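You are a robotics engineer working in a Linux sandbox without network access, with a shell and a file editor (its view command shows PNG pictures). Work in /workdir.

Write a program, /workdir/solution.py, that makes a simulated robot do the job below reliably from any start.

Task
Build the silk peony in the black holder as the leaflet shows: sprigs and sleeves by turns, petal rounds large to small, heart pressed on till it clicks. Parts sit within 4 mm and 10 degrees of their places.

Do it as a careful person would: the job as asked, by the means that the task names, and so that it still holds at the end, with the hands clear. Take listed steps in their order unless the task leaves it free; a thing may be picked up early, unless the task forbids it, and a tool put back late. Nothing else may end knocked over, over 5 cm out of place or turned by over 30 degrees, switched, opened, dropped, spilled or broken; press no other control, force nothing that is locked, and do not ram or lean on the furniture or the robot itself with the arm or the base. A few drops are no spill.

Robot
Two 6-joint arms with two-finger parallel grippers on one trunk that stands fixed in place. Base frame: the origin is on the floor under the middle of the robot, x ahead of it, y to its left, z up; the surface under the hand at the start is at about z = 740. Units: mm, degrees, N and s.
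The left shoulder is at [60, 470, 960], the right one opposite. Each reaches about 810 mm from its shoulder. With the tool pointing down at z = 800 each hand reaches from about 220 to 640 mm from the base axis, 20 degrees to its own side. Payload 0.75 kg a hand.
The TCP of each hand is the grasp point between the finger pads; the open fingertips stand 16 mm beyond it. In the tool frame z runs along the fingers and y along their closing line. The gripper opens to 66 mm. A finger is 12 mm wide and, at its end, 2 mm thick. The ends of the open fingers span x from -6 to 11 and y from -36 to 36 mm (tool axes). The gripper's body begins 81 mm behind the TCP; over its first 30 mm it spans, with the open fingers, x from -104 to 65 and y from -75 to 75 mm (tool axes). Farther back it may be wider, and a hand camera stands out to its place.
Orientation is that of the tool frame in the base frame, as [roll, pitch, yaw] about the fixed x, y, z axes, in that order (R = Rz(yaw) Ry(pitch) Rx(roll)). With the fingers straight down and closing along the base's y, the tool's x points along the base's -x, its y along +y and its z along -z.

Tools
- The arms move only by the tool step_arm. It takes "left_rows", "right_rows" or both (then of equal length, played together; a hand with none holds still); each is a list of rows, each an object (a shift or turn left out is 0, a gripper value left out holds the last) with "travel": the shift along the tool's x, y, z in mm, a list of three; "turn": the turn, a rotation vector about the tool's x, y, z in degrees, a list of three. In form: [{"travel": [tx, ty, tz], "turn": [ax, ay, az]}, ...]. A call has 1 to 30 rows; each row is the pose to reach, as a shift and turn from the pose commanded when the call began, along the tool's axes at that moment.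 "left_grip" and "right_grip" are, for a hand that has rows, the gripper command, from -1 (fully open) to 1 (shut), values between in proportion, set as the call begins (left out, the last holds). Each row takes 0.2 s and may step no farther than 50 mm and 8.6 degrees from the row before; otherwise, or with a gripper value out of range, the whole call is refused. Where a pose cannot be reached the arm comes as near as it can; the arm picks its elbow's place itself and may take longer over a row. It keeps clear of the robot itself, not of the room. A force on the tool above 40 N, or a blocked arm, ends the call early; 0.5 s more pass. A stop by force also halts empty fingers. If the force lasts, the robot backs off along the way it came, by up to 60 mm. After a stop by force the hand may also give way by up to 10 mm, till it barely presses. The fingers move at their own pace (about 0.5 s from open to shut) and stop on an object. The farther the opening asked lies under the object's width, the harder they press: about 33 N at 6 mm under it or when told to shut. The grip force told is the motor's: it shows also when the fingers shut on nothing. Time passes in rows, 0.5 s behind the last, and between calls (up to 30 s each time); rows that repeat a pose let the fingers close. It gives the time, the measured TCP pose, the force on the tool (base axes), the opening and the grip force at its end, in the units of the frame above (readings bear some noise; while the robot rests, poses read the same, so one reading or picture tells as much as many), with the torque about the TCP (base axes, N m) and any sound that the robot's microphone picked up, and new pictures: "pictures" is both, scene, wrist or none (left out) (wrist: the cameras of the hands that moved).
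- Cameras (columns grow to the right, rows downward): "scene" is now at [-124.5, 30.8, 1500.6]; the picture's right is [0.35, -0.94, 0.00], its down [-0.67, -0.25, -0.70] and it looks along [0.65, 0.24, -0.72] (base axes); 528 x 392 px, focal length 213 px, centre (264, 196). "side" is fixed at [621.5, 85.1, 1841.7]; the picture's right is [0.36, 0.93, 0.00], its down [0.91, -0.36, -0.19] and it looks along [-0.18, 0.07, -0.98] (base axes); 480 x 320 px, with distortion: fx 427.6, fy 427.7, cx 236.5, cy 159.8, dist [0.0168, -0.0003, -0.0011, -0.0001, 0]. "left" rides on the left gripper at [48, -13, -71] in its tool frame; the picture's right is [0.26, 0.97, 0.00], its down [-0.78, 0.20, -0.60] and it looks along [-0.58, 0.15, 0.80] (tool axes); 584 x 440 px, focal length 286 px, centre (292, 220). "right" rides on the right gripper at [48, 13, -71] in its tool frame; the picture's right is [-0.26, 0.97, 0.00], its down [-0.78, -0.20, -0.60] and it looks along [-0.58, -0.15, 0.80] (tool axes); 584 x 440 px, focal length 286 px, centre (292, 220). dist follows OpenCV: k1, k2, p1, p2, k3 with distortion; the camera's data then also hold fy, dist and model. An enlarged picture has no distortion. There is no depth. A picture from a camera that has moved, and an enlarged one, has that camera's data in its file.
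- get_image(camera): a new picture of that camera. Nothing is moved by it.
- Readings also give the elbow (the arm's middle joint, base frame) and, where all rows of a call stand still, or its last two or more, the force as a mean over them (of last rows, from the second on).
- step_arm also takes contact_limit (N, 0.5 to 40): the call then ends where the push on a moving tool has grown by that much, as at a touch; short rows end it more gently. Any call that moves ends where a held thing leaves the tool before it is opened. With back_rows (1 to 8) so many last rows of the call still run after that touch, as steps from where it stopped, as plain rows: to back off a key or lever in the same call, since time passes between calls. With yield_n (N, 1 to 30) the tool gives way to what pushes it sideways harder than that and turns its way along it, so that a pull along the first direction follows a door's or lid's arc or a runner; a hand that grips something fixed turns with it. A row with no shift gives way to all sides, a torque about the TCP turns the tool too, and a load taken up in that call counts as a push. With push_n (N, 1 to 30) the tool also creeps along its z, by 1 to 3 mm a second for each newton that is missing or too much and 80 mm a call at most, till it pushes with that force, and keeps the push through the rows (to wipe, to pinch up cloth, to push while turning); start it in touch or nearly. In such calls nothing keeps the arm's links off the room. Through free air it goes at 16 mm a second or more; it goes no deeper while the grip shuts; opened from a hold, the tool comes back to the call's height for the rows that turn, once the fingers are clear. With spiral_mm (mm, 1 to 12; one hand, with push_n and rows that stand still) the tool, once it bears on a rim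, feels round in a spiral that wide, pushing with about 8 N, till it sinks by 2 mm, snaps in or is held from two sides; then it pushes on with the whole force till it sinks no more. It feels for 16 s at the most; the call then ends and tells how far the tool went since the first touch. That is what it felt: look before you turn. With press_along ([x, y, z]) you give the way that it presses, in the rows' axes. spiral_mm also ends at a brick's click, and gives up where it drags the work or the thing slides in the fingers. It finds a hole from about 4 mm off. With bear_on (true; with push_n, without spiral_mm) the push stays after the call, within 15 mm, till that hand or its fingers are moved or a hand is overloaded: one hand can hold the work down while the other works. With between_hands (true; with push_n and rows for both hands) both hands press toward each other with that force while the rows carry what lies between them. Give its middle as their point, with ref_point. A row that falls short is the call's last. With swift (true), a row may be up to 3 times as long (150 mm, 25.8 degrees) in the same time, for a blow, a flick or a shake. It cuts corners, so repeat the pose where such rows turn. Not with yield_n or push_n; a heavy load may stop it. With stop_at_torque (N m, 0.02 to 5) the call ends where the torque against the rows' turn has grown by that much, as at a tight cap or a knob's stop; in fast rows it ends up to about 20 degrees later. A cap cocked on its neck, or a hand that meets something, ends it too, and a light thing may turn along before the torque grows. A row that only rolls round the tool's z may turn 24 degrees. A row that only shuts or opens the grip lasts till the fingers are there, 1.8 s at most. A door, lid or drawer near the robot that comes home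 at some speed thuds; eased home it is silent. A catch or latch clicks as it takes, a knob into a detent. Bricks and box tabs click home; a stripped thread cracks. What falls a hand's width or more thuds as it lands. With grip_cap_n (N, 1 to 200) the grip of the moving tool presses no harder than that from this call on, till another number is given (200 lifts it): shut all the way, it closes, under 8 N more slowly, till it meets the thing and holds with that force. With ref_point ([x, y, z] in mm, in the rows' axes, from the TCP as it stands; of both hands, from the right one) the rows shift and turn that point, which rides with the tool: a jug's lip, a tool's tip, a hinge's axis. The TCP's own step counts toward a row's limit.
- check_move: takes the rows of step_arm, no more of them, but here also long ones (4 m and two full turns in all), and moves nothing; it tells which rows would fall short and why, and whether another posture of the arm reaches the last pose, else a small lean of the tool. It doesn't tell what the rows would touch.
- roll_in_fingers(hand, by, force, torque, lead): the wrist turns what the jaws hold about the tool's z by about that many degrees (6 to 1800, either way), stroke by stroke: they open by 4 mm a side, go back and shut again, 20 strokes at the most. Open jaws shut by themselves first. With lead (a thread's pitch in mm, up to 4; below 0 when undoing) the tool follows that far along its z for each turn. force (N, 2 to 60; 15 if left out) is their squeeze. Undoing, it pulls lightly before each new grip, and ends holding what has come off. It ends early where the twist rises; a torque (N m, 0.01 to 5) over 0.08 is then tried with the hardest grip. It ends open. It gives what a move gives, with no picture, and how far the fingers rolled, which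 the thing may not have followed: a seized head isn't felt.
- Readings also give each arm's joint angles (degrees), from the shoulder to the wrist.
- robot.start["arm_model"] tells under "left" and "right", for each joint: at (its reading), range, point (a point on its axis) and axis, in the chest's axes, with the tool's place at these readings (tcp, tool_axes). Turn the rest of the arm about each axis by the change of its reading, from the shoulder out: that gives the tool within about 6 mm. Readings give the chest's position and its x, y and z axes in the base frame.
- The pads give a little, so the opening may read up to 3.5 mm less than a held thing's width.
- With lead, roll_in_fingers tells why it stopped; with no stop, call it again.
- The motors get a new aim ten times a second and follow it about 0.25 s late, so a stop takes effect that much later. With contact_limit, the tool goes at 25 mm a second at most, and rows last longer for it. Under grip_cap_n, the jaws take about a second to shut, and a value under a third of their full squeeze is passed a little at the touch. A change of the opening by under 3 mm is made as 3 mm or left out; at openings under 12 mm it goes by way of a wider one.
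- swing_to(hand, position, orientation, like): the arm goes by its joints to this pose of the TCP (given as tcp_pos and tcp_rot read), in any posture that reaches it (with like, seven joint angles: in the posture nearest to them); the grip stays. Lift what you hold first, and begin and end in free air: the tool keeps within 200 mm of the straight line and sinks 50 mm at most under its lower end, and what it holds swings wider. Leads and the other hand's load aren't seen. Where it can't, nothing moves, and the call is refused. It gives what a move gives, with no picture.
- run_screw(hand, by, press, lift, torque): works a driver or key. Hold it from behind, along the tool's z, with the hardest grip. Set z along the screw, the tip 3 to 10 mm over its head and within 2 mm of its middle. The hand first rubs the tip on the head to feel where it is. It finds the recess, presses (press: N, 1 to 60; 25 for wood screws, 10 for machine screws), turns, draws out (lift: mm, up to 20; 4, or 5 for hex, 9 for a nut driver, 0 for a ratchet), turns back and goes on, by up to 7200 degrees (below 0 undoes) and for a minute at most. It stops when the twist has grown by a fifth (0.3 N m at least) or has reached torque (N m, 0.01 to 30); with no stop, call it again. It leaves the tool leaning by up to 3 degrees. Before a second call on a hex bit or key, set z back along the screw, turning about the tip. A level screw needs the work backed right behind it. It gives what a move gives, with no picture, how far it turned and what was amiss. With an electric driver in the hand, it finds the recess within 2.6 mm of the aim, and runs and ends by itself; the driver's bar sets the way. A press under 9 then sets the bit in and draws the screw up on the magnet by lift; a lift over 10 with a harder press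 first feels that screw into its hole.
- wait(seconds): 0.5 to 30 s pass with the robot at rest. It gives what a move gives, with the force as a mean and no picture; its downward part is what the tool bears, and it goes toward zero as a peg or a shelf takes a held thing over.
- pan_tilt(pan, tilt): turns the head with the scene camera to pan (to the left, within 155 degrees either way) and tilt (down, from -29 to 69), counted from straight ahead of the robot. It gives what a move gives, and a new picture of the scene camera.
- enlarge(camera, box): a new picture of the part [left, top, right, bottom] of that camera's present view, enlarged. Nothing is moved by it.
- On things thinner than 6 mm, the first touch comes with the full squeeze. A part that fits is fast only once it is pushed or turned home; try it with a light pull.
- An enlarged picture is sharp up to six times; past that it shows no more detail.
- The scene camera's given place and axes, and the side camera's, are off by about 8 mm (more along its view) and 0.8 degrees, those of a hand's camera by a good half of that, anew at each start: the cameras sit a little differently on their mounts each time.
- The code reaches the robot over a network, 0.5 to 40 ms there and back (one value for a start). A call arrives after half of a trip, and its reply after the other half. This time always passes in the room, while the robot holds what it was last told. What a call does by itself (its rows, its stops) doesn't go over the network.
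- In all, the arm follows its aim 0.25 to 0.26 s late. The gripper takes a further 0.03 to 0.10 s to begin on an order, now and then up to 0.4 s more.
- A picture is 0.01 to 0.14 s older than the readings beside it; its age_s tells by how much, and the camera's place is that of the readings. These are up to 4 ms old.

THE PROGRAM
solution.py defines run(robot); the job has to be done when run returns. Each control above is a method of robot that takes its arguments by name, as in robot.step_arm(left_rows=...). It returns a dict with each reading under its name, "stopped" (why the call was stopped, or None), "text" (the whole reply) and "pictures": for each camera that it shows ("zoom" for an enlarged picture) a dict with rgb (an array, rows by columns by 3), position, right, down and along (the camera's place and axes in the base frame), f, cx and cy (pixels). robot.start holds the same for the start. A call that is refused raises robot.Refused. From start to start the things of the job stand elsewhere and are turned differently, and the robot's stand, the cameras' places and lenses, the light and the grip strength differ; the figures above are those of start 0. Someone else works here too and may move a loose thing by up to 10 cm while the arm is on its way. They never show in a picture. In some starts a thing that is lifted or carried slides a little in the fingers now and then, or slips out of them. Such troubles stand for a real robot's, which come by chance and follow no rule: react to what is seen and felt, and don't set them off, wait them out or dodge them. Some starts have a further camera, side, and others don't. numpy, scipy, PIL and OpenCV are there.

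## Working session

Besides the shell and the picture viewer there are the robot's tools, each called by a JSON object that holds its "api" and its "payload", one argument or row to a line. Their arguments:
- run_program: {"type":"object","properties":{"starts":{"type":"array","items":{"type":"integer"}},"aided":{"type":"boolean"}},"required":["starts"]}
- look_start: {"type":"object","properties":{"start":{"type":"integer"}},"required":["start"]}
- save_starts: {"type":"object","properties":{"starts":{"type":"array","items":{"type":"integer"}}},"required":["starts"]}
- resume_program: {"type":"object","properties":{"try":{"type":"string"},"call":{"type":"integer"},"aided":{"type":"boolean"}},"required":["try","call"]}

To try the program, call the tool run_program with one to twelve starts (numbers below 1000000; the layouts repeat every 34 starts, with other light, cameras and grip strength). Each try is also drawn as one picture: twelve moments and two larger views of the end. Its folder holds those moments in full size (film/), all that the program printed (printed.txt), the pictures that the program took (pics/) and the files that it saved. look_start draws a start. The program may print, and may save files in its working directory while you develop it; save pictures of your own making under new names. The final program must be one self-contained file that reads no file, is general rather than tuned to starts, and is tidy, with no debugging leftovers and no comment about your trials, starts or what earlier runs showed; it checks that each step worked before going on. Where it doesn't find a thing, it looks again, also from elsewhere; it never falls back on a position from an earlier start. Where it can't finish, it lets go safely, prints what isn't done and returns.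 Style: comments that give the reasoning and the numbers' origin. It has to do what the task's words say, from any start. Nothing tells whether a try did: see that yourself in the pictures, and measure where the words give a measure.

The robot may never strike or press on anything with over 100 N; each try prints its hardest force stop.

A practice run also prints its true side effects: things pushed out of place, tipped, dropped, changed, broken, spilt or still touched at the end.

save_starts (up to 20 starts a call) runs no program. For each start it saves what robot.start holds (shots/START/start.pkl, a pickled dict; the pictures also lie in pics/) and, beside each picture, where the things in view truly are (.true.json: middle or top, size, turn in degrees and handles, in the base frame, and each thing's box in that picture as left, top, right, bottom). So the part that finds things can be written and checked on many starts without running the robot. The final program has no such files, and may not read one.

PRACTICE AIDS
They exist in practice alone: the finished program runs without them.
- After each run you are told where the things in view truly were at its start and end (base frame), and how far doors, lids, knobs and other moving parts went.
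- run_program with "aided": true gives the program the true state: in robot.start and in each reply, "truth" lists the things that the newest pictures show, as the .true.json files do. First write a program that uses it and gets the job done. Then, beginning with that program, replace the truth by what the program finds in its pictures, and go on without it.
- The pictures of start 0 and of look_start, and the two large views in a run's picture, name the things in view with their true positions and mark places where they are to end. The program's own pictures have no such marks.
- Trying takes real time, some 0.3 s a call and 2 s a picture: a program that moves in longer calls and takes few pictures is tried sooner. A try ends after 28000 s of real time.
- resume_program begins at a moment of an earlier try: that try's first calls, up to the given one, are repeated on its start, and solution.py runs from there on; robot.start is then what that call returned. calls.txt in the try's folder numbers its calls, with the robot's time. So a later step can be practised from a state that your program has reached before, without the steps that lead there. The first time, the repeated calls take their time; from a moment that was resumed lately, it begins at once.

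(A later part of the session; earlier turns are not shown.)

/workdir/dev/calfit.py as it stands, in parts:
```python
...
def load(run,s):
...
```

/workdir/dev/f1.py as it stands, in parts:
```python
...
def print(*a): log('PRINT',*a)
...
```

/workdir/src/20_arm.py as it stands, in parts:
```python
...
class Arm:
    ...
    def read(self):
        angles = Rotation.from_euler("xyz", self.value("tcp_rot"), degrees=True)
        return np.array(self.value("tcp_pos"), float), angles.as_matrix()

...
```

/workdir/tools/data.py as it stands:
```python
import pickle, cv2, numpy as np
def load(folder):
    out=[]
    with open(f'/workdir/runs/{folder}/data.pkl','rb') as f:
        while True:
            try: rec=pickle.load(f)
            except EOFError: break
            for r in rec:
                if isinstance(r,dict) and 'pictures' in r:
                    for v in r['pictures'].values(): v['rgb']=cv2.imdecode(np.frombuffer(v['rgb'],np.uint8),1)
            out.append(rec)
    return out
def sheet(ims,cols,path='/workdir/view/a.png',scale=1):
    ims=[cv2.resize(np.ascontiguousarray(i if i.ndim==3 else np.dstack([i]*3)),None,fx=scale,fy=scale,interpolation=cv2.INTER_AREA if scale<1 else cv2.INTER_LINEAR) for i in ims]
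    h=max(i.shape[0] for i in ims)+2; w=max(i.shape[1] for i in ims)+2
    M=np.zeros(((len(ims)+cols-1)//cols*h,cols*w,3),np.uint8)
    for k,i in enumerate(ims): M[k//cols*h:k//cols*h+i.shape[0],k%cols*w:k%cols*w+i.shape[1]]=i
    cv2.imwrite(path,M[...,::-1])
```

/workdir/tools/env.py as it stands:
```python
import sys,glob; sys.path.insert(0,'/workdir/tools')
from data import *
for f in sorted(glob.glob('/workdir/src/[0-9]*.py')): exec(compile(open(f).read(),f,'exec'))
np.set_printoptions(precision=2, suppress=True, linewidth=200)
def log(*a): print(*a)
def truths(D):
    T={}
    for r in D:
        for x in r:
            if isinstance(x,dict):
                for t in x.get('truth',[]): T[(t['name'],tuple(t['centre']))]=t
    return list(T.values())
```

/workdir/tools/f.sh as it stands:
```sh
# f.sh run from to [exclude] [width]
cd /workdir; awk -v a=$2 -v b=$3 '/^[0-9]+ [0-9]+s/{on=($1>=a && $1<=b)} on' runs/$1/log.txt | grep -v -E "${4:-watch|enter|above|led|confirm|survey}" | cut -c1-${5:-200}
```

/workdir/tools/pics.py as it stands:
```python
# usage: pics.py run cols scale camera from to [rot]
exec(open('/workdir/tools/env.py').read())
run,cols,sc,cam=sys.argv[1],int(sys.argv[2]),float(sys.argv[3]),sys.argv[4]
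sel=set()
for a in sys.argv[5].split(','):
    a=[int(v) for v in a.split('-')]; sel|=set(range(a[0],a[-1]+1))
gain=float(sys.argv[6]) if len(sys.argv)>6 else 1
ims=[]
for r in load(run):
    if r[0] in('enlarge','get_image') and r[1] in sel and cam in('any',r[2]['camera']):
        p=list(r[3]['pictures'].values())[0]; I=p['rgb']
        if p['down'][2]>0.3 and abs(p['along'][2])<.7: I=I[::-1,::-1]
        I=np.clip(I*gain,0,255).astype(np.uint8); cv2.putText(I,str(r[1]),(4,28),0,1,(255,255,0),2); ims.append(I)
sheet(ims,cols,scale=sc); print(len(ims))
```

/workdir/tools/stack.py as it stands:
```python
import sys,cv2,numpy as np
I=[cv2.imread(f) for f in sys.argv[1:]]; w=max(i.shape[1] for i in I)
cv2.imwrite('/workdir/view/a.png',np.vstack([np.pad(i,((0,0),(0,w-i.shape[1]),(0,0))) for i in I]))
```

```bash
cd /workdir; for r in 287:785:836 290:705:762 291:895:950; do IFS=: read a b c <<< "$r"; echo == $a; sh tools/f.sh 079_start$a $b $c 'confirm' 200; done 2>&1 | head -90; cat > /tmp/c.py <<'E'
exec(open('/workdir/tools/env.py').read())
run=sys.argv[1]; a,b=int(sys.argv[2]),int(sys.argv[3]); side=sys.argv[4] if len(sys.argv)>4 else 'left'
for r in load(run):
    if r[0] in('step_arm','swing_to','wait') and a<=r[1]<=b:
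        R=r[3]; print(r[1],R['time'],R[side+'_tcp_pos'],R[side+'_tcp_rot'],R[side+'_wrist_force'],R[side+'_gripper_width'],R[side+'_grip_force'],(R['stopped'] or '')[:40])
E
python3 /tmp/c.py 079_start287 798 803; python3 /tmp/c.py 079_start290 721 726;  python3 /tmp/c.py 079_start291 908 913
```

```text
== 287
788 1123s inspect 84 mm petal round [584.09 286.56 747.56] [0.07 0.47 0.05] 0.02551181935193373
798 1132s down [-3.23  0.58 -1.13] [-0.21 -1.12  0.23] [2.6 3.8 3.9 4.7 3.1 4.5 4.3 5.9 4.7 7.2]
799 1133s gripped 84 mm petal round 11.7 -19.338705616593852 24 [-0.43 -0.   -0.9 ] [ 9.86  0.   18.24]
800 1135s travel left [35.08 33.79 42.35  0.58 80.31  1.65] 2
801 1139s HEARD ['heard: thud']
801 1139s SHORT 15 []
801 1139s TROUBLE the left arm stopped short: stopped in row 13 (left hand): the held thing left the tool; the commanded pose is now the measured one
803 1141s travel left [-12.77 -29.27 114.41   0.38  86.87  -0.62] 1
816 1146s survey [('42 mm petal round', [372.0, 56.0, 748.0]), ('56 mm petal round', [387.0, -27.0, 748.0]), ('70 mm petal round', [570.0, -16.0, 748.0]), ('84 mm petal round', [687.0, 396.0, 748.0]),
817 1150s travel left [ -1.48  46.79  58.87  11.65  54.65 -26.39] 1
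821 1156s inspect 84 mm petal round [664.89 386.12 769.37] [-22.58  -9.63  21.87] 0.04767464073503866
822 1157s travel left [ -0.67  40.5   66.26  11.99  53.63 -27.09] 1
826 1160s inspect 84 mm petal round [664.95 385.64 769.01] [ 0.06 -0.48 -0.36] 0.0342125083484014
833 1169s down [-5.03  0.48 -6.66] [-0.27 -2.03 -0.21] [ 3.   3.5  3.9  3.2  7.2  7.5 14.8]
834 1170s gripped 84 mm petal round 0.0 -22.895254499238355 24 [-0.44  0.   -0.9 ] [13.66 -0.   22.88]
834 1170s TROUBLE the 84 mm petal round was not gripped
== 290
705 996s travel right [ -8.25 -30.5  115.21  -5.33  85.08   1.24] 1
707 1001s travel left [ 72.49  43.71  72.84 -39.    60.07  92.57] 3
711 1008s outline calyx [362.41 -81.44 764.6 ] [-0.01 -0.01  1.  ] 0.8332043635793728
711 1008s inspect calyx [373.16 -80.97 750.86] [-5.84 -5.97 -1.14] 0.10397699239942106
721 1017s down [-1.2   1.57 -1.53] [-1.68 -1.58 -0.54] [3.3 4.1 4.1 4.8 5.2 3.9 5.6 5.8 8.  7.6]
722 1018s gripped calyx 11.5 0.34133908858304096 34 [-0.58 -0.   -0.81] [12.04 -0.   21.81]
723 1020s travel left [ 44.28  11.67  79.89  13.17  56.61 -23.33] 2
724 1024s HEARD ['heard: thud']
724 1024s SHORT 15 []
724 1024s TROUBLE the left arm stopped short: stopped in row 14 (left hand): the held thing left the tool; the commanded pose is now the measured one
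726 1026s travel left [-12.95 -29.69 114.7    0.05  86.44  -2.31] 1
739 1032s survey [('112 mm petal round', [423.0, 236.0, 747.0]), ('122 mm petal round', [628.0, 399.0, 747.0]), ('98 mm petal round', [391.0, 406.0, 747.0]), ('56 mm petal round', [576.0, 266.0, 747.0
740 1036s travel left [ 33.31 -18.32 129.69   8.51  64.09 -55.41] 1
742 1040s search [('112 mm petal round', [423.0, 237.0, 748.0]), ('56 mm petal round', [574.0, 267.0, 748.0])]
742 1040s travel left [ 54.24  -2.68 115.09 -29.04  70.2  -41.01] 1
744 1044s search [('56 mm petal round', [576.0, 267.0, 748.0]), ('112 mm petal round', [423.0, 236.0, 748.0]), ('70 mm petal round', [498.0, 145.0, 748.0]), ('42 mm petal round', [602.0, 178.0, 748.0]
744 1044s travel left [ 54.56  20.66 103.    11.67  56.66 -87.42] 1
746 1048s search []
746 1048s travel left [  7.12  13.19  96.29  16.84  83.79 -66.29] 2
748 1054s search [('112 mm petal round', [424.0, 237.0, 748.0]), ('70 mm petal round', [498.0, 147.0, 748.0]), ('84 mm petal round', [603.0, 178.0, 748.0]), ('stamen', [561.0, -67.0, 747.0])]
748 1054s travel left [ 35.17  29.51  64.05   0.32 107.75   2.48] 1
750 1058s search [('56 mm petal round', [576.0, 267.0, 748.0]), ('70 mm petal round', [500.0, 144.0, 748.0]), ('84 mm petal round', [604.0, 178.0, 748.0]), ('112 mm petal round', [424.0, 236.0, 748.0]
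750 1058s travel left [ 44.83  19.68 104.65 -12.45  56.1   88.87] 1
752 1064s search [('112 mm petal round', [424.0, 236.0, 748.0]), ('122 mm petal round', [625.0, 396.0, 748.0])]
752 1064s travel left [ 44.14   0.12 134.04  22.06  35.    47.42] 1
754 1067s search [('112 mm petal round', [422.0, 236.0, 748.0]), ('98 mm petal round', [390.0, 404.0, 748.0])]
754 1067s travel left [-12.95 -29.69 114.7    0.05  86.44  -2.31] 1
756 1073s travel right [ 31.82   8.78 102.73  16.74  65.89 -25.08] 1
758 1077s search [('42 mm petal round', [490.0, -80.0, 748.0]), ('84 mm petal round', [600.0, 174.0, 748.0]), ('stamen', [559.0, -79.0, 747.0]), ('calyx', [482.0, 22.0, 752.0])]
758 1077s travel right [ -8.25 -30.5  115.21  -5.33  85.08   1.24] 1
759 1081s TROUBLE the calyx cannot be reached
== 291
896 1240s travel left [ 18.33  60.21  30.91  21.57  86.07 -84.21] 1
900 1247s inspect 70 mm petal round [547.15 204.65 747.43] [-2.85  0.65 -0.07] 0.01647538594206848
908 1255s down [-0.71  0.71  0.17] [-0.57 -1.29  0.47] [-3.7  0.5  3.   3.9  3.8  4.6  3.9  4.3]
909 1256s gripped 70 mm petal round 11.9 -103.49563861824498 18 [-0.32  0.   -0.95] [ 5.6  -0.   18.57]
910 1258s travel left [42.2  10.62 76.92  3.69 72.88  0.96] 2
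911 1262s HEARD ['heard: thud']
911 1262s SHORT 14 []
911 1262s TROUBLE the left arm stopped short: stopped in row 13 (left hand): the held thing left the tool; the commanded pose is now the measured one
913 1263s travel left [-13.53 -30.1  114.62   4.09  84.29  -1.94] 1
926 1268s survey [('42 mm petal round', [494.0, 42.0, 748.0]), ('56 mm petal round', [393.0, 4.0, 748.0]), ('heart', [363.0, -74.0, 756.0]), ('holder', [411.0, 145.0, 780.0]), ('stamen', [496.0, 195.0
928 1272s travel left [ 39.86 -15.11 121.48   0.64  76.46 -34.46] 1
930 1276s search [('heart', [365.0, -77.0, 756.0])]
930 1276s travel left [ 30.04   1.78 132.55 -18.99  32.38 -45.45] 1
932 1280s search [('42 mm petal round', [539.0, 151.0, 748.0]), ('heart', [879.0, -33.0, 756.0])]
932 1280s travel left [ 58.73  59.33  32.21   4.23 105.85 -71.42] 3
934 1288s search [('56 mm petal round', [395.0, 3.0, 748.0])]
934 1288s travel left [  9.31  28.91  91.57  15.24  75.81 -88.98] 3
936 1295s search [('42 mm petal round', [525.0, 143.0, 748.0])]
936 1295s travel left [ 17.93   0.32 135.99  39.78  48.42  25.72] 1
938 1302s search []
938 1302s travel left [14.26 15.67 85.4  21.01 87.81 60.07] 1
940 1306s search [('70 mm petal round', [523.0, 169.0, 748.0])]
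940 1306s travel left [-13.53 -30.1  114.62   4.09  84.29  -1.94] 1
943 1312s travel left [21.33 44.17 64.15 26.07 82.61 60.  ] 1
948 1319s TROUBLE the 70 mm petal round is not where it was, or stands on its head
798 1132.1 [582.4, 289.1, 757.2] [-179.0, 23.2, 163.2] [7.6, -2.1, 7.2] 20.8 0.0 
799 1133.1 [582.5, 288.4, 757.2] [-178.7, 23.4, 163.2] [7.5, -1.5, 7.9] 11.7 32.9 
800 1135.0 [563.7, 294.7, 817.9] [-178.8, 20.8, 163.3] [11.5, -3.3, -5.6] 11.7 32.6 
801 1138.7 [550.4, 156.9, 1079.9] [-178.1, 24.6, 149.5] [-7.4, 4.0, -5.0] 0.0 25.9 stopped in row 13 (left hand): the held 
802 1140.0 [550.2, 157.1, 1079.9] [-178.1, 24.5, 149.5] [-7.6, 3.4, -5.2] 22.1 0.1 
803 1140.7 [550.2, 157.1, 1080.0] [-178.1, 24.5, 149.5] [-7.1, 5.0, -4.8] 22.1 0.0 
721 1017.0 [372.9, -76.6, 767.3] [-179.0, 35.8, -178.6] [7.8, -22.4, 7.6] 17.7 0.2 
722 1018.1 [372.3, -74.7, 765.7] [-179.4, 35.7, -178.9] [7.2, -21.9, 7.4] 11.5 12.0 
723 1020.0 [362.9, -56.1, 819.9] [177.2, 34.2, 179.7] [6.8, -19.7, -4.7] 11.5 11.3 
724 1023.9 [408.8, 70.3, 1059.8] [-179.6, 32.5, 117.9] [-2.0, 3.5, -2.6] 0.0 0.0 stopped in row 14 (left hand): the held 
725 1025.2 [409.3, 70.8, 1059.8] [-179.9, 32.4, 117.7] [-1.5, 1.7, -1.2] 22.0 0.1 
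726 1026.2 [409.3, 70.7, 1059.9] [-179.9, 32.4, 117.7] [-0.6, 1.3, -1.7] 22.0 0.0 
908 1255.2 [552.0, 200.3, 764.4] [178.3, 21.4, 80.1] [-15.9, 6.5, 4.3] 21.2 0.0 
909 1256.2 [551.8, 200.1, 764.5] [178.4, 21.5, 79.9] [-15.5, 6.3, 4.1] 11.9 30.4 
910 1257.9 [541.0, 204.8, 811.0] [180.0, 21.1, 80.3] [15.5, -6.6, -4.8] 11.9 31.0 
911 1261.6 [416.0, 144.8, 1063.5] [-175.6, 18.3, 139.3] [3.8, -2.6, 2.1] 0.0 22.6 stopped in row 13 (left hand): the held 
912 1262.6 [416.0, 144.8, 1063.4] [-175.6, 18.3, 139.3] [1.1, -0.6, 0.9] 22.0 0.1 
913 1263.3 [416.0, 144.8, 1063.4] [-175.6, 18.3, 139.3] [0.3, 0.7, 0.7] 22.0 0.1 
```

```bash
cd /workdir; python3 tools/pics.py 079_start287 3 0.7 any 808-826 1.3 && cp view/a.png /tmp/a1.png; python3 tools/pics.py 079_start291 3 0.7 left 940-948 1.3 && cp view/a.png /tmp/a2.png; python3 tools/pics.py 079_start287 3 0.7 left 817-822 1.3 && cp view/a.png /tmp/a1.png;  python3 tools/pics.py 077_start277 3 0.7 left 936-941 1.3 && cp view/a.png /tmp/a3.png; python3 tools/stack.py /tmp/a1.png /tmp/a2.png /tmp/a3.png
```

```text
13
3
2
2
```

View /workdir/view/a.png

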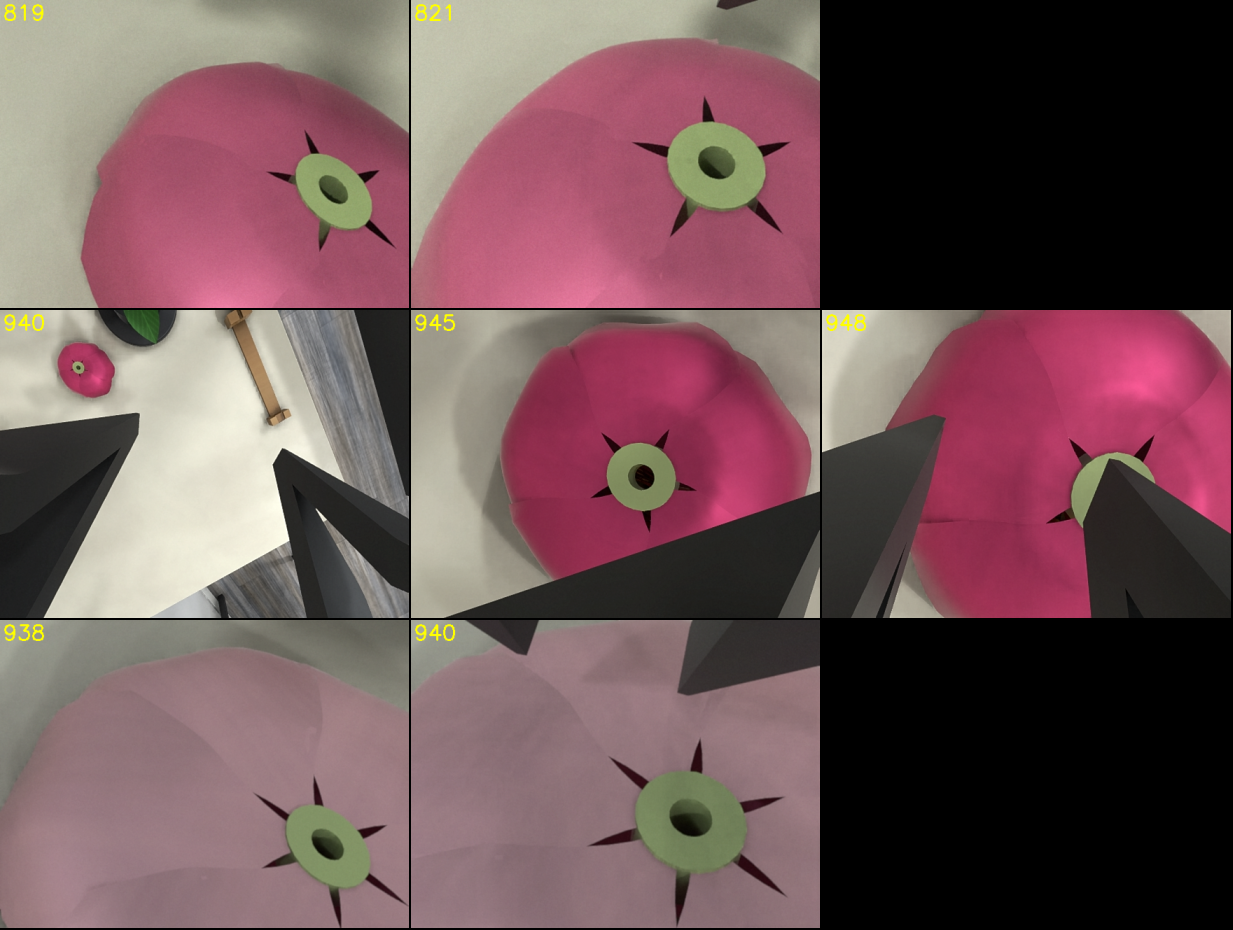

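```bash
cd /workdir && ls && wc -l src/*.py && ls backup && ls tools
```

```text
__pycache__
backup
cal
dev
pics
runs
shots
solution.py
src
start0
states
tools
view
   113 src/10_base.py
   209 src/20_arm.py
   269 src/30_survey.py
   120 src/35_close.py
    82 src/40_calibrate.py
   178 src/50_room.py
   371 src/70_job.py
   398 src/80_flower.py
    26 src/dev_head.py
  1766 total
final_078.py
src_063
src_064
src_076
src_078
b.sh
b2.sh
data.py
dry.py
dry.sh
ed.py
env.py
f.sh
final.py
l.sh
mkcal.py
mkstate.py
mont.py
pics.py
plot.py
presses.py
replay.py
resume.py
s.sh
seat.py
slips.py
stack.py
state.py
steps.py
tcal.py
tend.py
tout.py
tplan.py
tport.py
troom.py
truth.py
tside.py
tsurvey.py
twatch.py
views.py
```

```bash
cd /workdir && cat src/70_job.py
```

```text
# ----------------------------------------------------------------- the table

class Bench:
    """Seeing and moving things on the table."""

    def __init__(self, robot):
        self.link, self.robot = Link(robot), robot
        self.left, self.right = Arm(self.link, "left"), Arm(self.link, "right")
        self.arms = [self.left, self.right]
        self.scene = self.white = self.room = None
        self.parts = []                     # what stands on the table
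        self.tip, self.done = None, 0       # the wire's tip, and how many of the steps are done
        self.held = None                    # arm, part and grasp
        self.setbacks = 0                   # within the present step
        self.margin = 0                     # round the flower

    def find(self, kind, width=0):
        return [part for part in self.parts if part.kind == kind and part.width == width]

    def flower(self):
        """What the stem and the parts on it take up, as in Part.discs. A sprig may point any way."""
        discs = [(self.tip, 8, TIP + 10)] if self.done else []
        for (kind, width), seat in list(zip(STEPS, SEATS))[1:self.done]:
            _, radius, top = Part(kind, seat * UP, width=width).discs()[-1]
            discs.append((self.tip, (FLOWER_RADIUS if kind == "sprig" else radius) + self.margin, top))
        return discs

    def heights(self, *without):
        return self.room.heights([disc for part in self.parts if part not in without for disc in part.discs()] + self.flower())

    def other(self, arm):
        return self.right if arm is self.left else self.left

    def room_for(self, arm, heights=None):
        return clearance(arm, self.other(arm), heights or self.heights())

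    def travel(self, arm, joints, heights=None):
        corners = None if joints is None else plan_path(arm.joints(), joints, self.room_for(arm, heights))
        log("travel", arm.side, joints, corners and len(corners))
        if corners is None:
            raise Trouble(f"the {arm.side} arm has no free way")
        arm.follow(corners)

    def park(self, arm):
        """Out of the scene camera's view of the table, and out of the other arm's way."""
        joints = arm.solve(np.array([290, -520 * MIRROR[arm.side], 1080.0]), lean(-10 * MIRROR[arm.side], 10))
        if self.room is None:               # the hands start far above the table
            arm.follow([joints])
        elif abs(arm.joints() - joints).max() > 8:
            self.travel(arm, joints)

    def park_both(self):
        for arm in self.arms:
            self.park(arm)

    def scene_view(self, point, width):
        box = enlarge_box(View(self.robot.start["pictures"]["scene"], *self.scene), point, width)
        return View(self.robot.enlarge(camera="scene", box=box)["pictures"]["zoom"], *self.scene)

    def scene_views(self):
        self.park_both()
        return [self.scene_view(np.array([x, y, TABLE]), 400) for y in (-360, -80, 200, 480) for x in (370, 640)]

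    def flower_outline(self):
        return cylinder(self.tip, max(radius for _, radius, _ in self.flower()) + 6, TABLE + 45, TIP + 10) if self.done else None

    def survey(self, views):
        survey = Survey(views, self.white, self.flower_outline())
        # What stood on the table where the flower now hides it is taken to be still there.
        hidden = [part for part in self.parts if self.done and part.top[2] < TABLE + 100 and survey.hides(part)]
        for new, old in itertools.product(survey.parts, self.parts if self.done else []):
            if new.width and old.width and norm(new.top - old.top) < 15:        # the flower may cut its outline and make it look smaller
                new.width = old.width
        self.parts, self.room = survey.parts + hidden, Room(survey)
        # A calyx that is tipped or lies on a sprig shows only in part, and so passes for one sleeve too many.
        sleeves, sprigs = self.find("sleeve"), self.find("sprig")
        if len(sleeves) > STEPS[self.done:].count(("sleeve", 0)) and not self.find("calyx"):
            min(sleeves, key=lambda part: min((norm(part.top - sprig.top) for sprig in sprigs), default=0)).kind = "calyx"
        log("survey", [(str(p), p.top.round().tolist()) for p in self.parts], len(hidden))

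    def search(self, kind, width):
        """Look for such a part with the hands' cameras, all round the holder: the flower hides some table from the head."""
        marks = circle(at_height(self.tip, TABLE), 170, 8)
        for arm in self.arms:
            arm.set_opening(66)
            for joints in study_poses(arm, marks, 10):
                if not self.find(kind, width) and self.room_for(arm)(joints)[0] > 35:
                    self.travel(arm, joints)
                    view = arm.look()
                    view.covered = arm.covered
                    seen = Survey([view], arm.white, self.flower_outline()).parts
                    log("search", [(str(p), p.top.round().tolist()) for p in seen])
                    for part in seen:
                        if (part.kind, part.width) == (kind, width):        # it may have been taken for another
                            self.parts = [other for other in self.parts if norm(other.top - part.top) > 12] + [part]
            self.park(arm)

    def calibrate(self):
        """The readings are degrees off. The hubs, seen from many postures and by the scene camera, tell by how much."""
        told = self.scene = told_pose(self.link.move("pan_tilt", pan=8, tilt=47)["pictures"]["scene"])
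        tiles = self.scene_views()
        self.white = table_colour(tiles)
        self.survey(tiles)
        studies = []
        for arm in self.arms:
            views = []
            for joints in study_poses(arm, [part.top for part in self.parts if part.kind in ("round", "holder", "sprig")], 14):
                self.travel(arm, joints)
                views.append(arm.look())
            self.park(arm)
            arm.covered, arm.corners = find_fingers(arm, views)
            for view in views:
                view.covered = arm.covered
            arm.white = table_colour(views)
            studies.append((views, arm.white))
        # First only the rounds and the holder, which cannot be mistaken for each other; then every hole, close to its place.
        for window, kinds in ((60, ("round", "holder")), (9, ("round", "holder", "sprig", "calyx", "sleeve"))):
            parts = [part for part in self.parts if part.kind in kinds]
            sightings = [[(number, pixel - view.centre, view.focal, view.joints) for view in views for number, part in enumerate(parts)
                          if views is tiles or norm(view.place - part.top) < 450
                          if (pixel := find_hole(view, white, part, 9 if views is tiles else window)) is not None]
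                         for views, white in studies + [(tiles, self.white)]]
            if min(map(len, sightings)) < 8:
                raise Trouble("too few hubs were seen to calibrate the arms")
            values, miss = adjust(self.arms, told, parts, sightings)
            if miss > 1.5:
                raise Trouble("the sightings of the hubs disagree")
            self.scene = told[0] + values[36:39], turn(values[39:42]) @ told[1]
            for arm, errors, (views, _) in zip(self.arms, values[:36].reshape(2, 18), studies):
                arm.errors = errors
                for view in views:
                    view.place, view.axes = arm.camera(view.joints)
            for view in tiles:
                view.place, view.axes = self.scene
            self.survey(tiles)
        log("calibrated", miss, list(map(len, sightings)), values[:42])
        for part, top in zip(parts, values[42:].reshape(-1, 3)):
            twin = min(self.find(part.kind, part.width), key=lambda other: norm(other.top - top))
            if norm(twin.top - top) < 14 and top[2] > twin.top[2] - 2.5:        # else it was another part's hole
                twin.top = top

    def fits(self, arm, grasp, heights, elbow):
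        """Whether the arm gets to the grasp and out again, its elbow bent by that much at least, touching nothing."""
        joints = arm.solve(grasp.tcp, grasp.axes)
        return (joints is not None and joints[2] > elbow and joints[1] < JOINT_HIGH[1] - (elbow - JOINT_LOW[2]) / 4
                and (grasp.tcp - HAND * grasp.axes[:, 2])[0] > 258      # check_move refuses low wrists nearer than 250
                and heights.gap(grasp.tcp + finger_points(grasp.opening + 1) @ grasp.axes.T, exact=True) > grasp.room
                and heights.gap(arm_points(arm, joints, BODY))[0] > 8
                and arm.solve(grasp.tcp + 45 * UP - 8 * arm.outward(grasp.tcp), grasp.axes) is not None)

    def grasps(self, arm, part, heights, elbows=(36, 22)):
        """The ways in which the arm can take the part, best first."""
        out = azimuth_of(arm.outward(part.top))
        if part.lying():                  # leaning back, so that a quarter turn forward sets it upright
            halves = (0,) if part.kind in ("stem", "calyx") else (0, 180)
            options = [(abs(tilt + 30) / 10, azimuth_of(part.axis) + half, tilt) for half in halves for tilt in (-30, -15, 0, 15, 30, 42)]
        else:
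            yaws = [(0, out + swing) for swing in range(-180, 180, 15)]
            if part.kind == "sprig":        # the fingers must come down between the leaves
                yaws = [(abs(skew) / 12, part.yaw + half + skew) for half in (0, 180) for skew in range(-40, 41, 10)]
            options = [(cost + abs(tilt - 18) / 8, yaw, tilt) for cost, yaw in yaws for tilt in (-25, -12, 0, 10, 18, 24, 30, *range(34, 56, 3))
                       if tilt <= STEEPEST.get(part.width, 43)]
        random = np.random.default_rng(self.setbacks)       # what has failed is not tried in just the same way again
        options.sort(key=lambda option: option[0] + abs(wrap(option[1] - out)) / 45 + min(self.setbacks, 1) * random.uniform())
        if reach(arm.side, part.top) < SPAN + 30:
            for elbow, (_, yaw, tilt) in itertools.product(elbows, options):
                if self.fits(arm, grasp := Grasp(part, yaw, tilt), heights, elbow):
                    yield grasp

    def come_down(self, arm, offset, point, axes, tolerance):
        """Ever shorter steps, all downward and outward: joints that never reverse keep their lag, so the last is exact."""
        out, pushes = arm.outward(point), []
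        for height in (28, 18, 11, 6, 3, 1, 0, 0, 0, 0):
            goal = point + height * (UP - 0.2 * out)
            goal[2] = min(goal[2], arm.point(offset)[2])
            arm.approach(offset, goal, axes if height > 10 else None, pace=4)
            miss = point - arm.point(offset)
            pushes.append(arm.value("wrist_force")[2])
            if height < 4 and miss[2] > -0.8 and norm(miss[:2]) < tolerance + max(miss[2], 0) / 3:      # each correction lets it sag
                break
            if height < 15 and pushes[-1] > max(np.median(pushes[:3]), 3) + 6:       # sinking joints read 3 N or more; this is a touch
                break
        log("down", miss, turn_of(arm.pose()[1] @ axes.T), np.array(pushes))
        return miss

    def inspect(self, arm, part, views):
        """Set the part's place, and how a small one lies, by close pictures from two sides."""
        top, axis, miss = None, UP, np.inf
        if part.kind in PROFILE:
            top, axis, miss = fit_outline(views, arm.white, part)
            log("outline", part, top, axis, miss)
        tipped = part.kind == "calyx" and miss < 1.2 and 0.3 < axis[2] < 0.85       # shadows under its sepals would pass for its hole
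        if miss > 0.45 and not (tipped or part.lying()):        # no round outline of its own, or one that merges with a neighbour's
            pixels = [match_hole(view, arm.white, part, 26 if part.width else 18, part.top) for view in views]
            if all(pixel is not None for pixel in pixels):
                (top, miss), axis = triangulate(views, pixels), UP
            elif part.width in OUTSIDE and (spots := [view.on_level(pixel, part.top[2]) for view, pixel in zip(views, pixels) if pixel is not None]):
                top, miss = spots[0], 0     # the wall hides it in one view; the wide grip makes do with the other
        if miss > 2.5 or top is None or axis[2] < -0.5:
            raise Trouble(f"the {part} is not where it was, or stands on its head")
        log("inspect", part, top, top - part.top, miss)
        # The depth is the least sure, but the table, the 8 mm pin board and the stem's rest are level and of known height.
        height = top[2] - (6 if part.width else 2) * miss
        if axis[2] > 0.99:
            axis, level = UP, TABLE + HUB_HEIGHT[part.kind] + 8 * (height > TABLE + HUB_HEIGHT[part.kind] + 4)
        elif abs(axis[2]) < 0.25 and part.kind == "stem":
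            axis, level = heading(azimuth_of(axis)), STEM_REST if top[2] > STEM_REST - 6 else TABLE + 5.5
        elif abs(axis[2]) < 0.14 and part.kind == "sleeve":
            axis, level = heading(azimuth_of(axis)), TABLE + 5.5 + 8 * (top[2] > TABLE + 9.5)
        else:                           # it rests on the lowest point of its outline
            if tipped:
                axis = turn(TIPPED * heading(azimuth_of(axis) + 90)) @ UP
            level = TABLE + max((HUB_HEIGHT[part.kind] - z) * axis[2] + radius * norm(axis[:2]) for radius, z in PROFILE[part.kind])
        if tipped or height < level + (10 if part.kind == "stem" else 3.5):
            top = views[-1].on_level(views[-1].pixel(top), level)
        part.top, part.axis = top, axis

    def first_look(self, arm, part, grasp, heights):
        """A posture above the grasp and to its side, so that this view and the one from just above it give the depth."""
        hand = np.r_[BODY, finger_points(grasp.opening)]
        needed = np.concatenate([circle(part.top - part.axis * HUB_HEIGHT[part.kind] * share, 14, 8) for share in (0, 0.5, 1)])
        options = []
        for aside, up, back in itertools.product((50, -50, 30, -30, 0), (100, 70, 125), (25, 0, 50, -25, 75)):
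            joints = arm.solve(grasp.tcp + up * UP - back * heading(grasp.yaw) + aside * grasp.axes[:, 1], grasp.axes)
            if joints is not None and arm.sees(joints, needed) and heights.gap(arm_points(arm, joints, hand))[0] > 20:
                # The small cups' walls hide their hubs from less than 36 degrees above, and the arm sags: 44 are wanted.
                flat = max(unit(part.top - arm.camera(joints)[0])[2] + 0.7, 0) if part.width in OUTSIDE else 0
                options.append((flat + 0.1 * (aside == 0), len(options), joints))
        return min(options)[2] if options else arm.solve(grasp.tcp + 45 * UP - 8 * arm.outward(part.top), grasp.axes)

    def take(self, arm, part, grasp):
        """Look at the part closely, grip it and lift it. False if it lies otherwise or elsewhere than the grasp was meant for."""
        self.park(self.other(arm))
        heights, out = self.heights(), arm.outward(part.top)
        arm.set_opening(grasp.opening)
        self.travel(arm, joints := self.first_look(arm, part, grasp, heights), heights)
        if not arm.sees(arm.joints(), circle(part.top, 12, 8)):     # a rising arm ends up to 35 mm low
            arm.approach(np.zeros(3), *true_chain(arm.side, joints, arm.errors)[:2])
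            log("sagged", arm.sees(arm.joints(), circle(part.top, 12, 8)))
        middle, width = part.top - part.axis * HUB_HEIGHT[part.kind] / 2, max(75, 50 + 1.4 * HUB_HEIGHT[part.kind])
        views = [arm.look(middle, width + 20)]
        arm.approach(grasp.offset, grasp.point + (55 if part.width in OUTSIDE else 42) * UP - 8 * out, grasp.axes)
        if not arm.sees(arm.joints(), circle(part.top, 6, 8)):      # the camera sits 13 mm aside: let it look between the fingers
            arm.approach(grasp.offset, grasp.point + 42 * UP + 0.45 * arm.mount[0][1] * grasp.axes[:, 1], grasp.axes)
        views.append(arm.look(middle, width))
        top, axis = part.top, part.axis
        self.inspect(arm, part, views)
        if abs(axis @ part.axis) < 0.7 or norm((top - part.top)[:2]) > 15:
            return False
        grasp = Grasp(part, azimuth_of(part.axis * np.sign(part.axis @ heading(grasp.yaw))) if part.lying() else grasp.yaw, grasp.tilt)
        tolerance = min((grasp.opening - grasp.width) / 6, 1.8)
        slack = 5.5 if part.kind in ("sleeve", "stamen") and not part.lying() else 2.2      # these can as well be held lower
        if self.come_down(arm, grasp.offset, grasp.point, grasp.axes, tolerance)[2] > slack:        # a joint gave way: once more
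            arm.leave(45 * UP - 10 * out)
            self.come_down(arm, grasp.offset, grasp.point, grasp.axes, 1.5 * tolerance)
        arm.set_opening(0, grip_cap_n=grasp.force)
        # The fingers have centred it; along their other axes it sits where it stood.
        tcp, axes = arm.pose()
        grasp.up = unit(axes.T @ grasp.axes @ grasp.up * [1, 0, 1])
        grasp.foot = axes.T @ (grasp.tcp + grasp.axes @ grasp.foot - tcp) * [1, 0, 1]
        log("gripped", part, arm.opening(), grasp.yaw, grasp.tilt, grasp.up, grasp.foot)
        if not -4 < arm.opening() - grasp.width < 2:
            raise Trouble(f"the {part} was not gripped")
        self.parts.remove(part)
        self.held = arm, part, grasp
        arm.load = (np.concatenate([circle(at_height(middle, z), radius, 12) for middle, radius, top in part.discs()[::2]
                                    for z in (top, grasp.point[2] - 4)]) - tcp) @ axes
        arm.leave(75 * UP - 12 * out)
        if not self.holds():
            raise Trouble(f"the {part} did not stay in the fingers")
        return True

    def holds(self):
        return self.held is not None and self.held[0].opening() > 4

    def let_go(self, opening, away):
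        arm = self.held[0]
        self.held, arm.load = None, arm.load[:0]
        arm.set_opening(opening)
        log("opened", opening, arm.opening())
        arm.leave(away)

    def free_place(self, arm, part, grasp, wanted, passing):
        """The part as it would stand on the handiest bare spot that is wanted, and the yaw of the hand that puts it there.

        The spot is in the left hand's reach if the part is passing, else outside the shared patch."""
        chart, heights = self.room.chart, self.heights()
        room = cv2.distanceTransform(np.uint8(self.room.spare & (heights.exact == TABLE)), cv2.DIST_L2, 5)
        spots = chart.points[::9, ::9].reshape(-1, 3) * [1, 1, 0] + TABLE * UP
        far = np.maximum(reach(arm.side, spots), reach("left", spots) * passing)
        usable = (far < SPAN - 10) & (passing | ~shared(spots)) & (room[chart.index(spots)] > 20)
        spots, far = spots[usable], far[usable]
        cost = norm(spots - part.top) / 3 + 2 * np.maximum(0, far - 560) + 6 * np.maximum(0, 45 - room[chart.index(spots)])
        options, refused = [], []
        for swing in range(-180, 180, 15):
            askew = abs(wrap(grasp.yaw + swing - azimuth_of((spots - SHOULDER[arm.side]).T)))
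            free = np.all([room[chart.index(spots + middle)] > radius + 6 for middle, radius, _ in part.moved(0 * UP, swing).discs()], 0)
            options += [(cost[k] + askew[k], k, swing) for k in np.flatnonzero(free & (askew < (181 if part.lying() else 80)))]
        for _, k, swing in sorted(options):
            moved, turned = part.moved(spots[k], swing), swing * (part.kind == "sprig" or part.lying())
            if any(turned == other and norm(spots[k] - spot) < 20 for spot, other in refused):
                continue
            if self.fits(arm, Grasp(moved, grasp.yaw + swing, grasp.tilt + TIPPED * (part.lying() and not moved.lying())), heights, 32):
                if wanted(moved):
                    return moved, grasp.yaw + swing
                refused.append((spots[k], turned))
        return None

    def put(self, moved, yaw):
        """Set the held part down in that place."""
        arm, part, grasp = self.held
        goal, out = Grasp(moved, yaw, grasp.tilt), arm.outward(moved.top)
        axes = goal.axes if moved.lying() else grasp.upright(yaw)
        point = goal.tcp + goal.axes @ goal.foot
        self.travel(arm, arm.solve(point + 45 * UP - 8 * out - axes @ grasp.foot, axes))
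        self.come_down(arm, grasp.foot, point, axes, 4)
        part.top, part.yaw, part.axis = moved.top, moved.yaw, moved.axis
        self.parts.append(part)
        self.let_go(grasp.opening, 75 * UP - 12 * out)

    def relocation(self, part, wanted, arms=None, passing=True):
        """Arm, grasp, place and yaw that bring the part to a free place that is wanted; None if none of the arms can."""
        for arm in arms or sorted(self.arms, key=lambda arm: reach(arm.side, part.top)):
            least = -90
            for grasp in itertools.islice(self.grasps(arm, part, self.heights(part)), 100):
                if grasp.tilt > least:          # only a hand that leans more gets farther
                    if place := self.free_place(arm, part, grasp, wanted, passing):
                        return arm, grasp, *place
                    least = grasp.tilt + 8
        return None

    def relocate(self, part, *wishes):
        """False if there is no way. True if the part was moved, or was found to lie otherwise than was thought."""
        if plan := self.relocation(part, *wishes):
            arm, grasp, moved, yaw = plan
            log("relocate", part, arm.side, part.top, moved.top, yaw)
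            if self.take(arm, part, grasp):
                self.put(moved, yaw)
        return plan is not None

    def draw_near(self, part):
        """Lift a cup whose hub is out of reach by its nearest petal, and set it down closer. False if neither hand can."""
        heights, radius = self.heights(part), part.width / 2
        for arm, far, aside, tilt in itertools.product(sorted(self.arms, key=lambda arm: reach(arm.side, part.top)),
                                                       (70, 50, 30), (0, 20, -20, 40, -40, 55, -55), (25, 35, 45)):
            # One finger goes inside the cup and one outside, 9 mm down its wall, which slopes like the hand.
            out = arm.outward(part.top)
            way, grasp = -heading(azimuth_of(out) + aside), Grasp(part, azimuth_of(out), tilt)
            grasp.axes, grasp.opening = grasp.axes @ turn([0, 0, 90 * MIRROR[arm.side]]), 24
            point = at_height(part.top - out * (radius - 4), TABLE + CUP_HEIGHT[part.width] - 9)
            grasp.tcp, end = point - grasp.axes @ PAD, copy.copy(grasp)
            end.tcp = grasp.tcp + far * way
            lane = np.concatenate([circle(part.top + way * along, radius + 4) for along in range(20, far + 11, 10)])
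            if (heights.exact[heights.chart.index(lane)] == TABLE).all() and all(self.fits(arm, pose, heights, 22) for pose in (grasp, end)):
                log("draw", part, arm.side, part.top, far, aside, tilt)
                self.park(self.other(arm))
                arm.set_opening(grasp.opening)
                self.travel(arm, arm.solve(grasp.tcp + 45 * UP - 8 * out, grasp.axes))
                self.come_down(arm, PAD, point, grasp.axes, 2)
                arm.set_opening(0, grip_cap_n=8)
                log("pinched", arm.opening(), arm.value("grip_force"), arm.value("wrist_force"))
                arm.leave(30 * UP - 6 * out)
                arm.approach(PAD, point + far * way + 30 * UP - 8 * out, grasp.axes)
                self.come_down(arm, PAD, point + far * way + UP, grasp.axes, 4)
                arm.set_opening(grasp.opening)
                part.top = part.top + far * way
                arm.leave(60 * UP - 30 * out)
                return True
        return False
```

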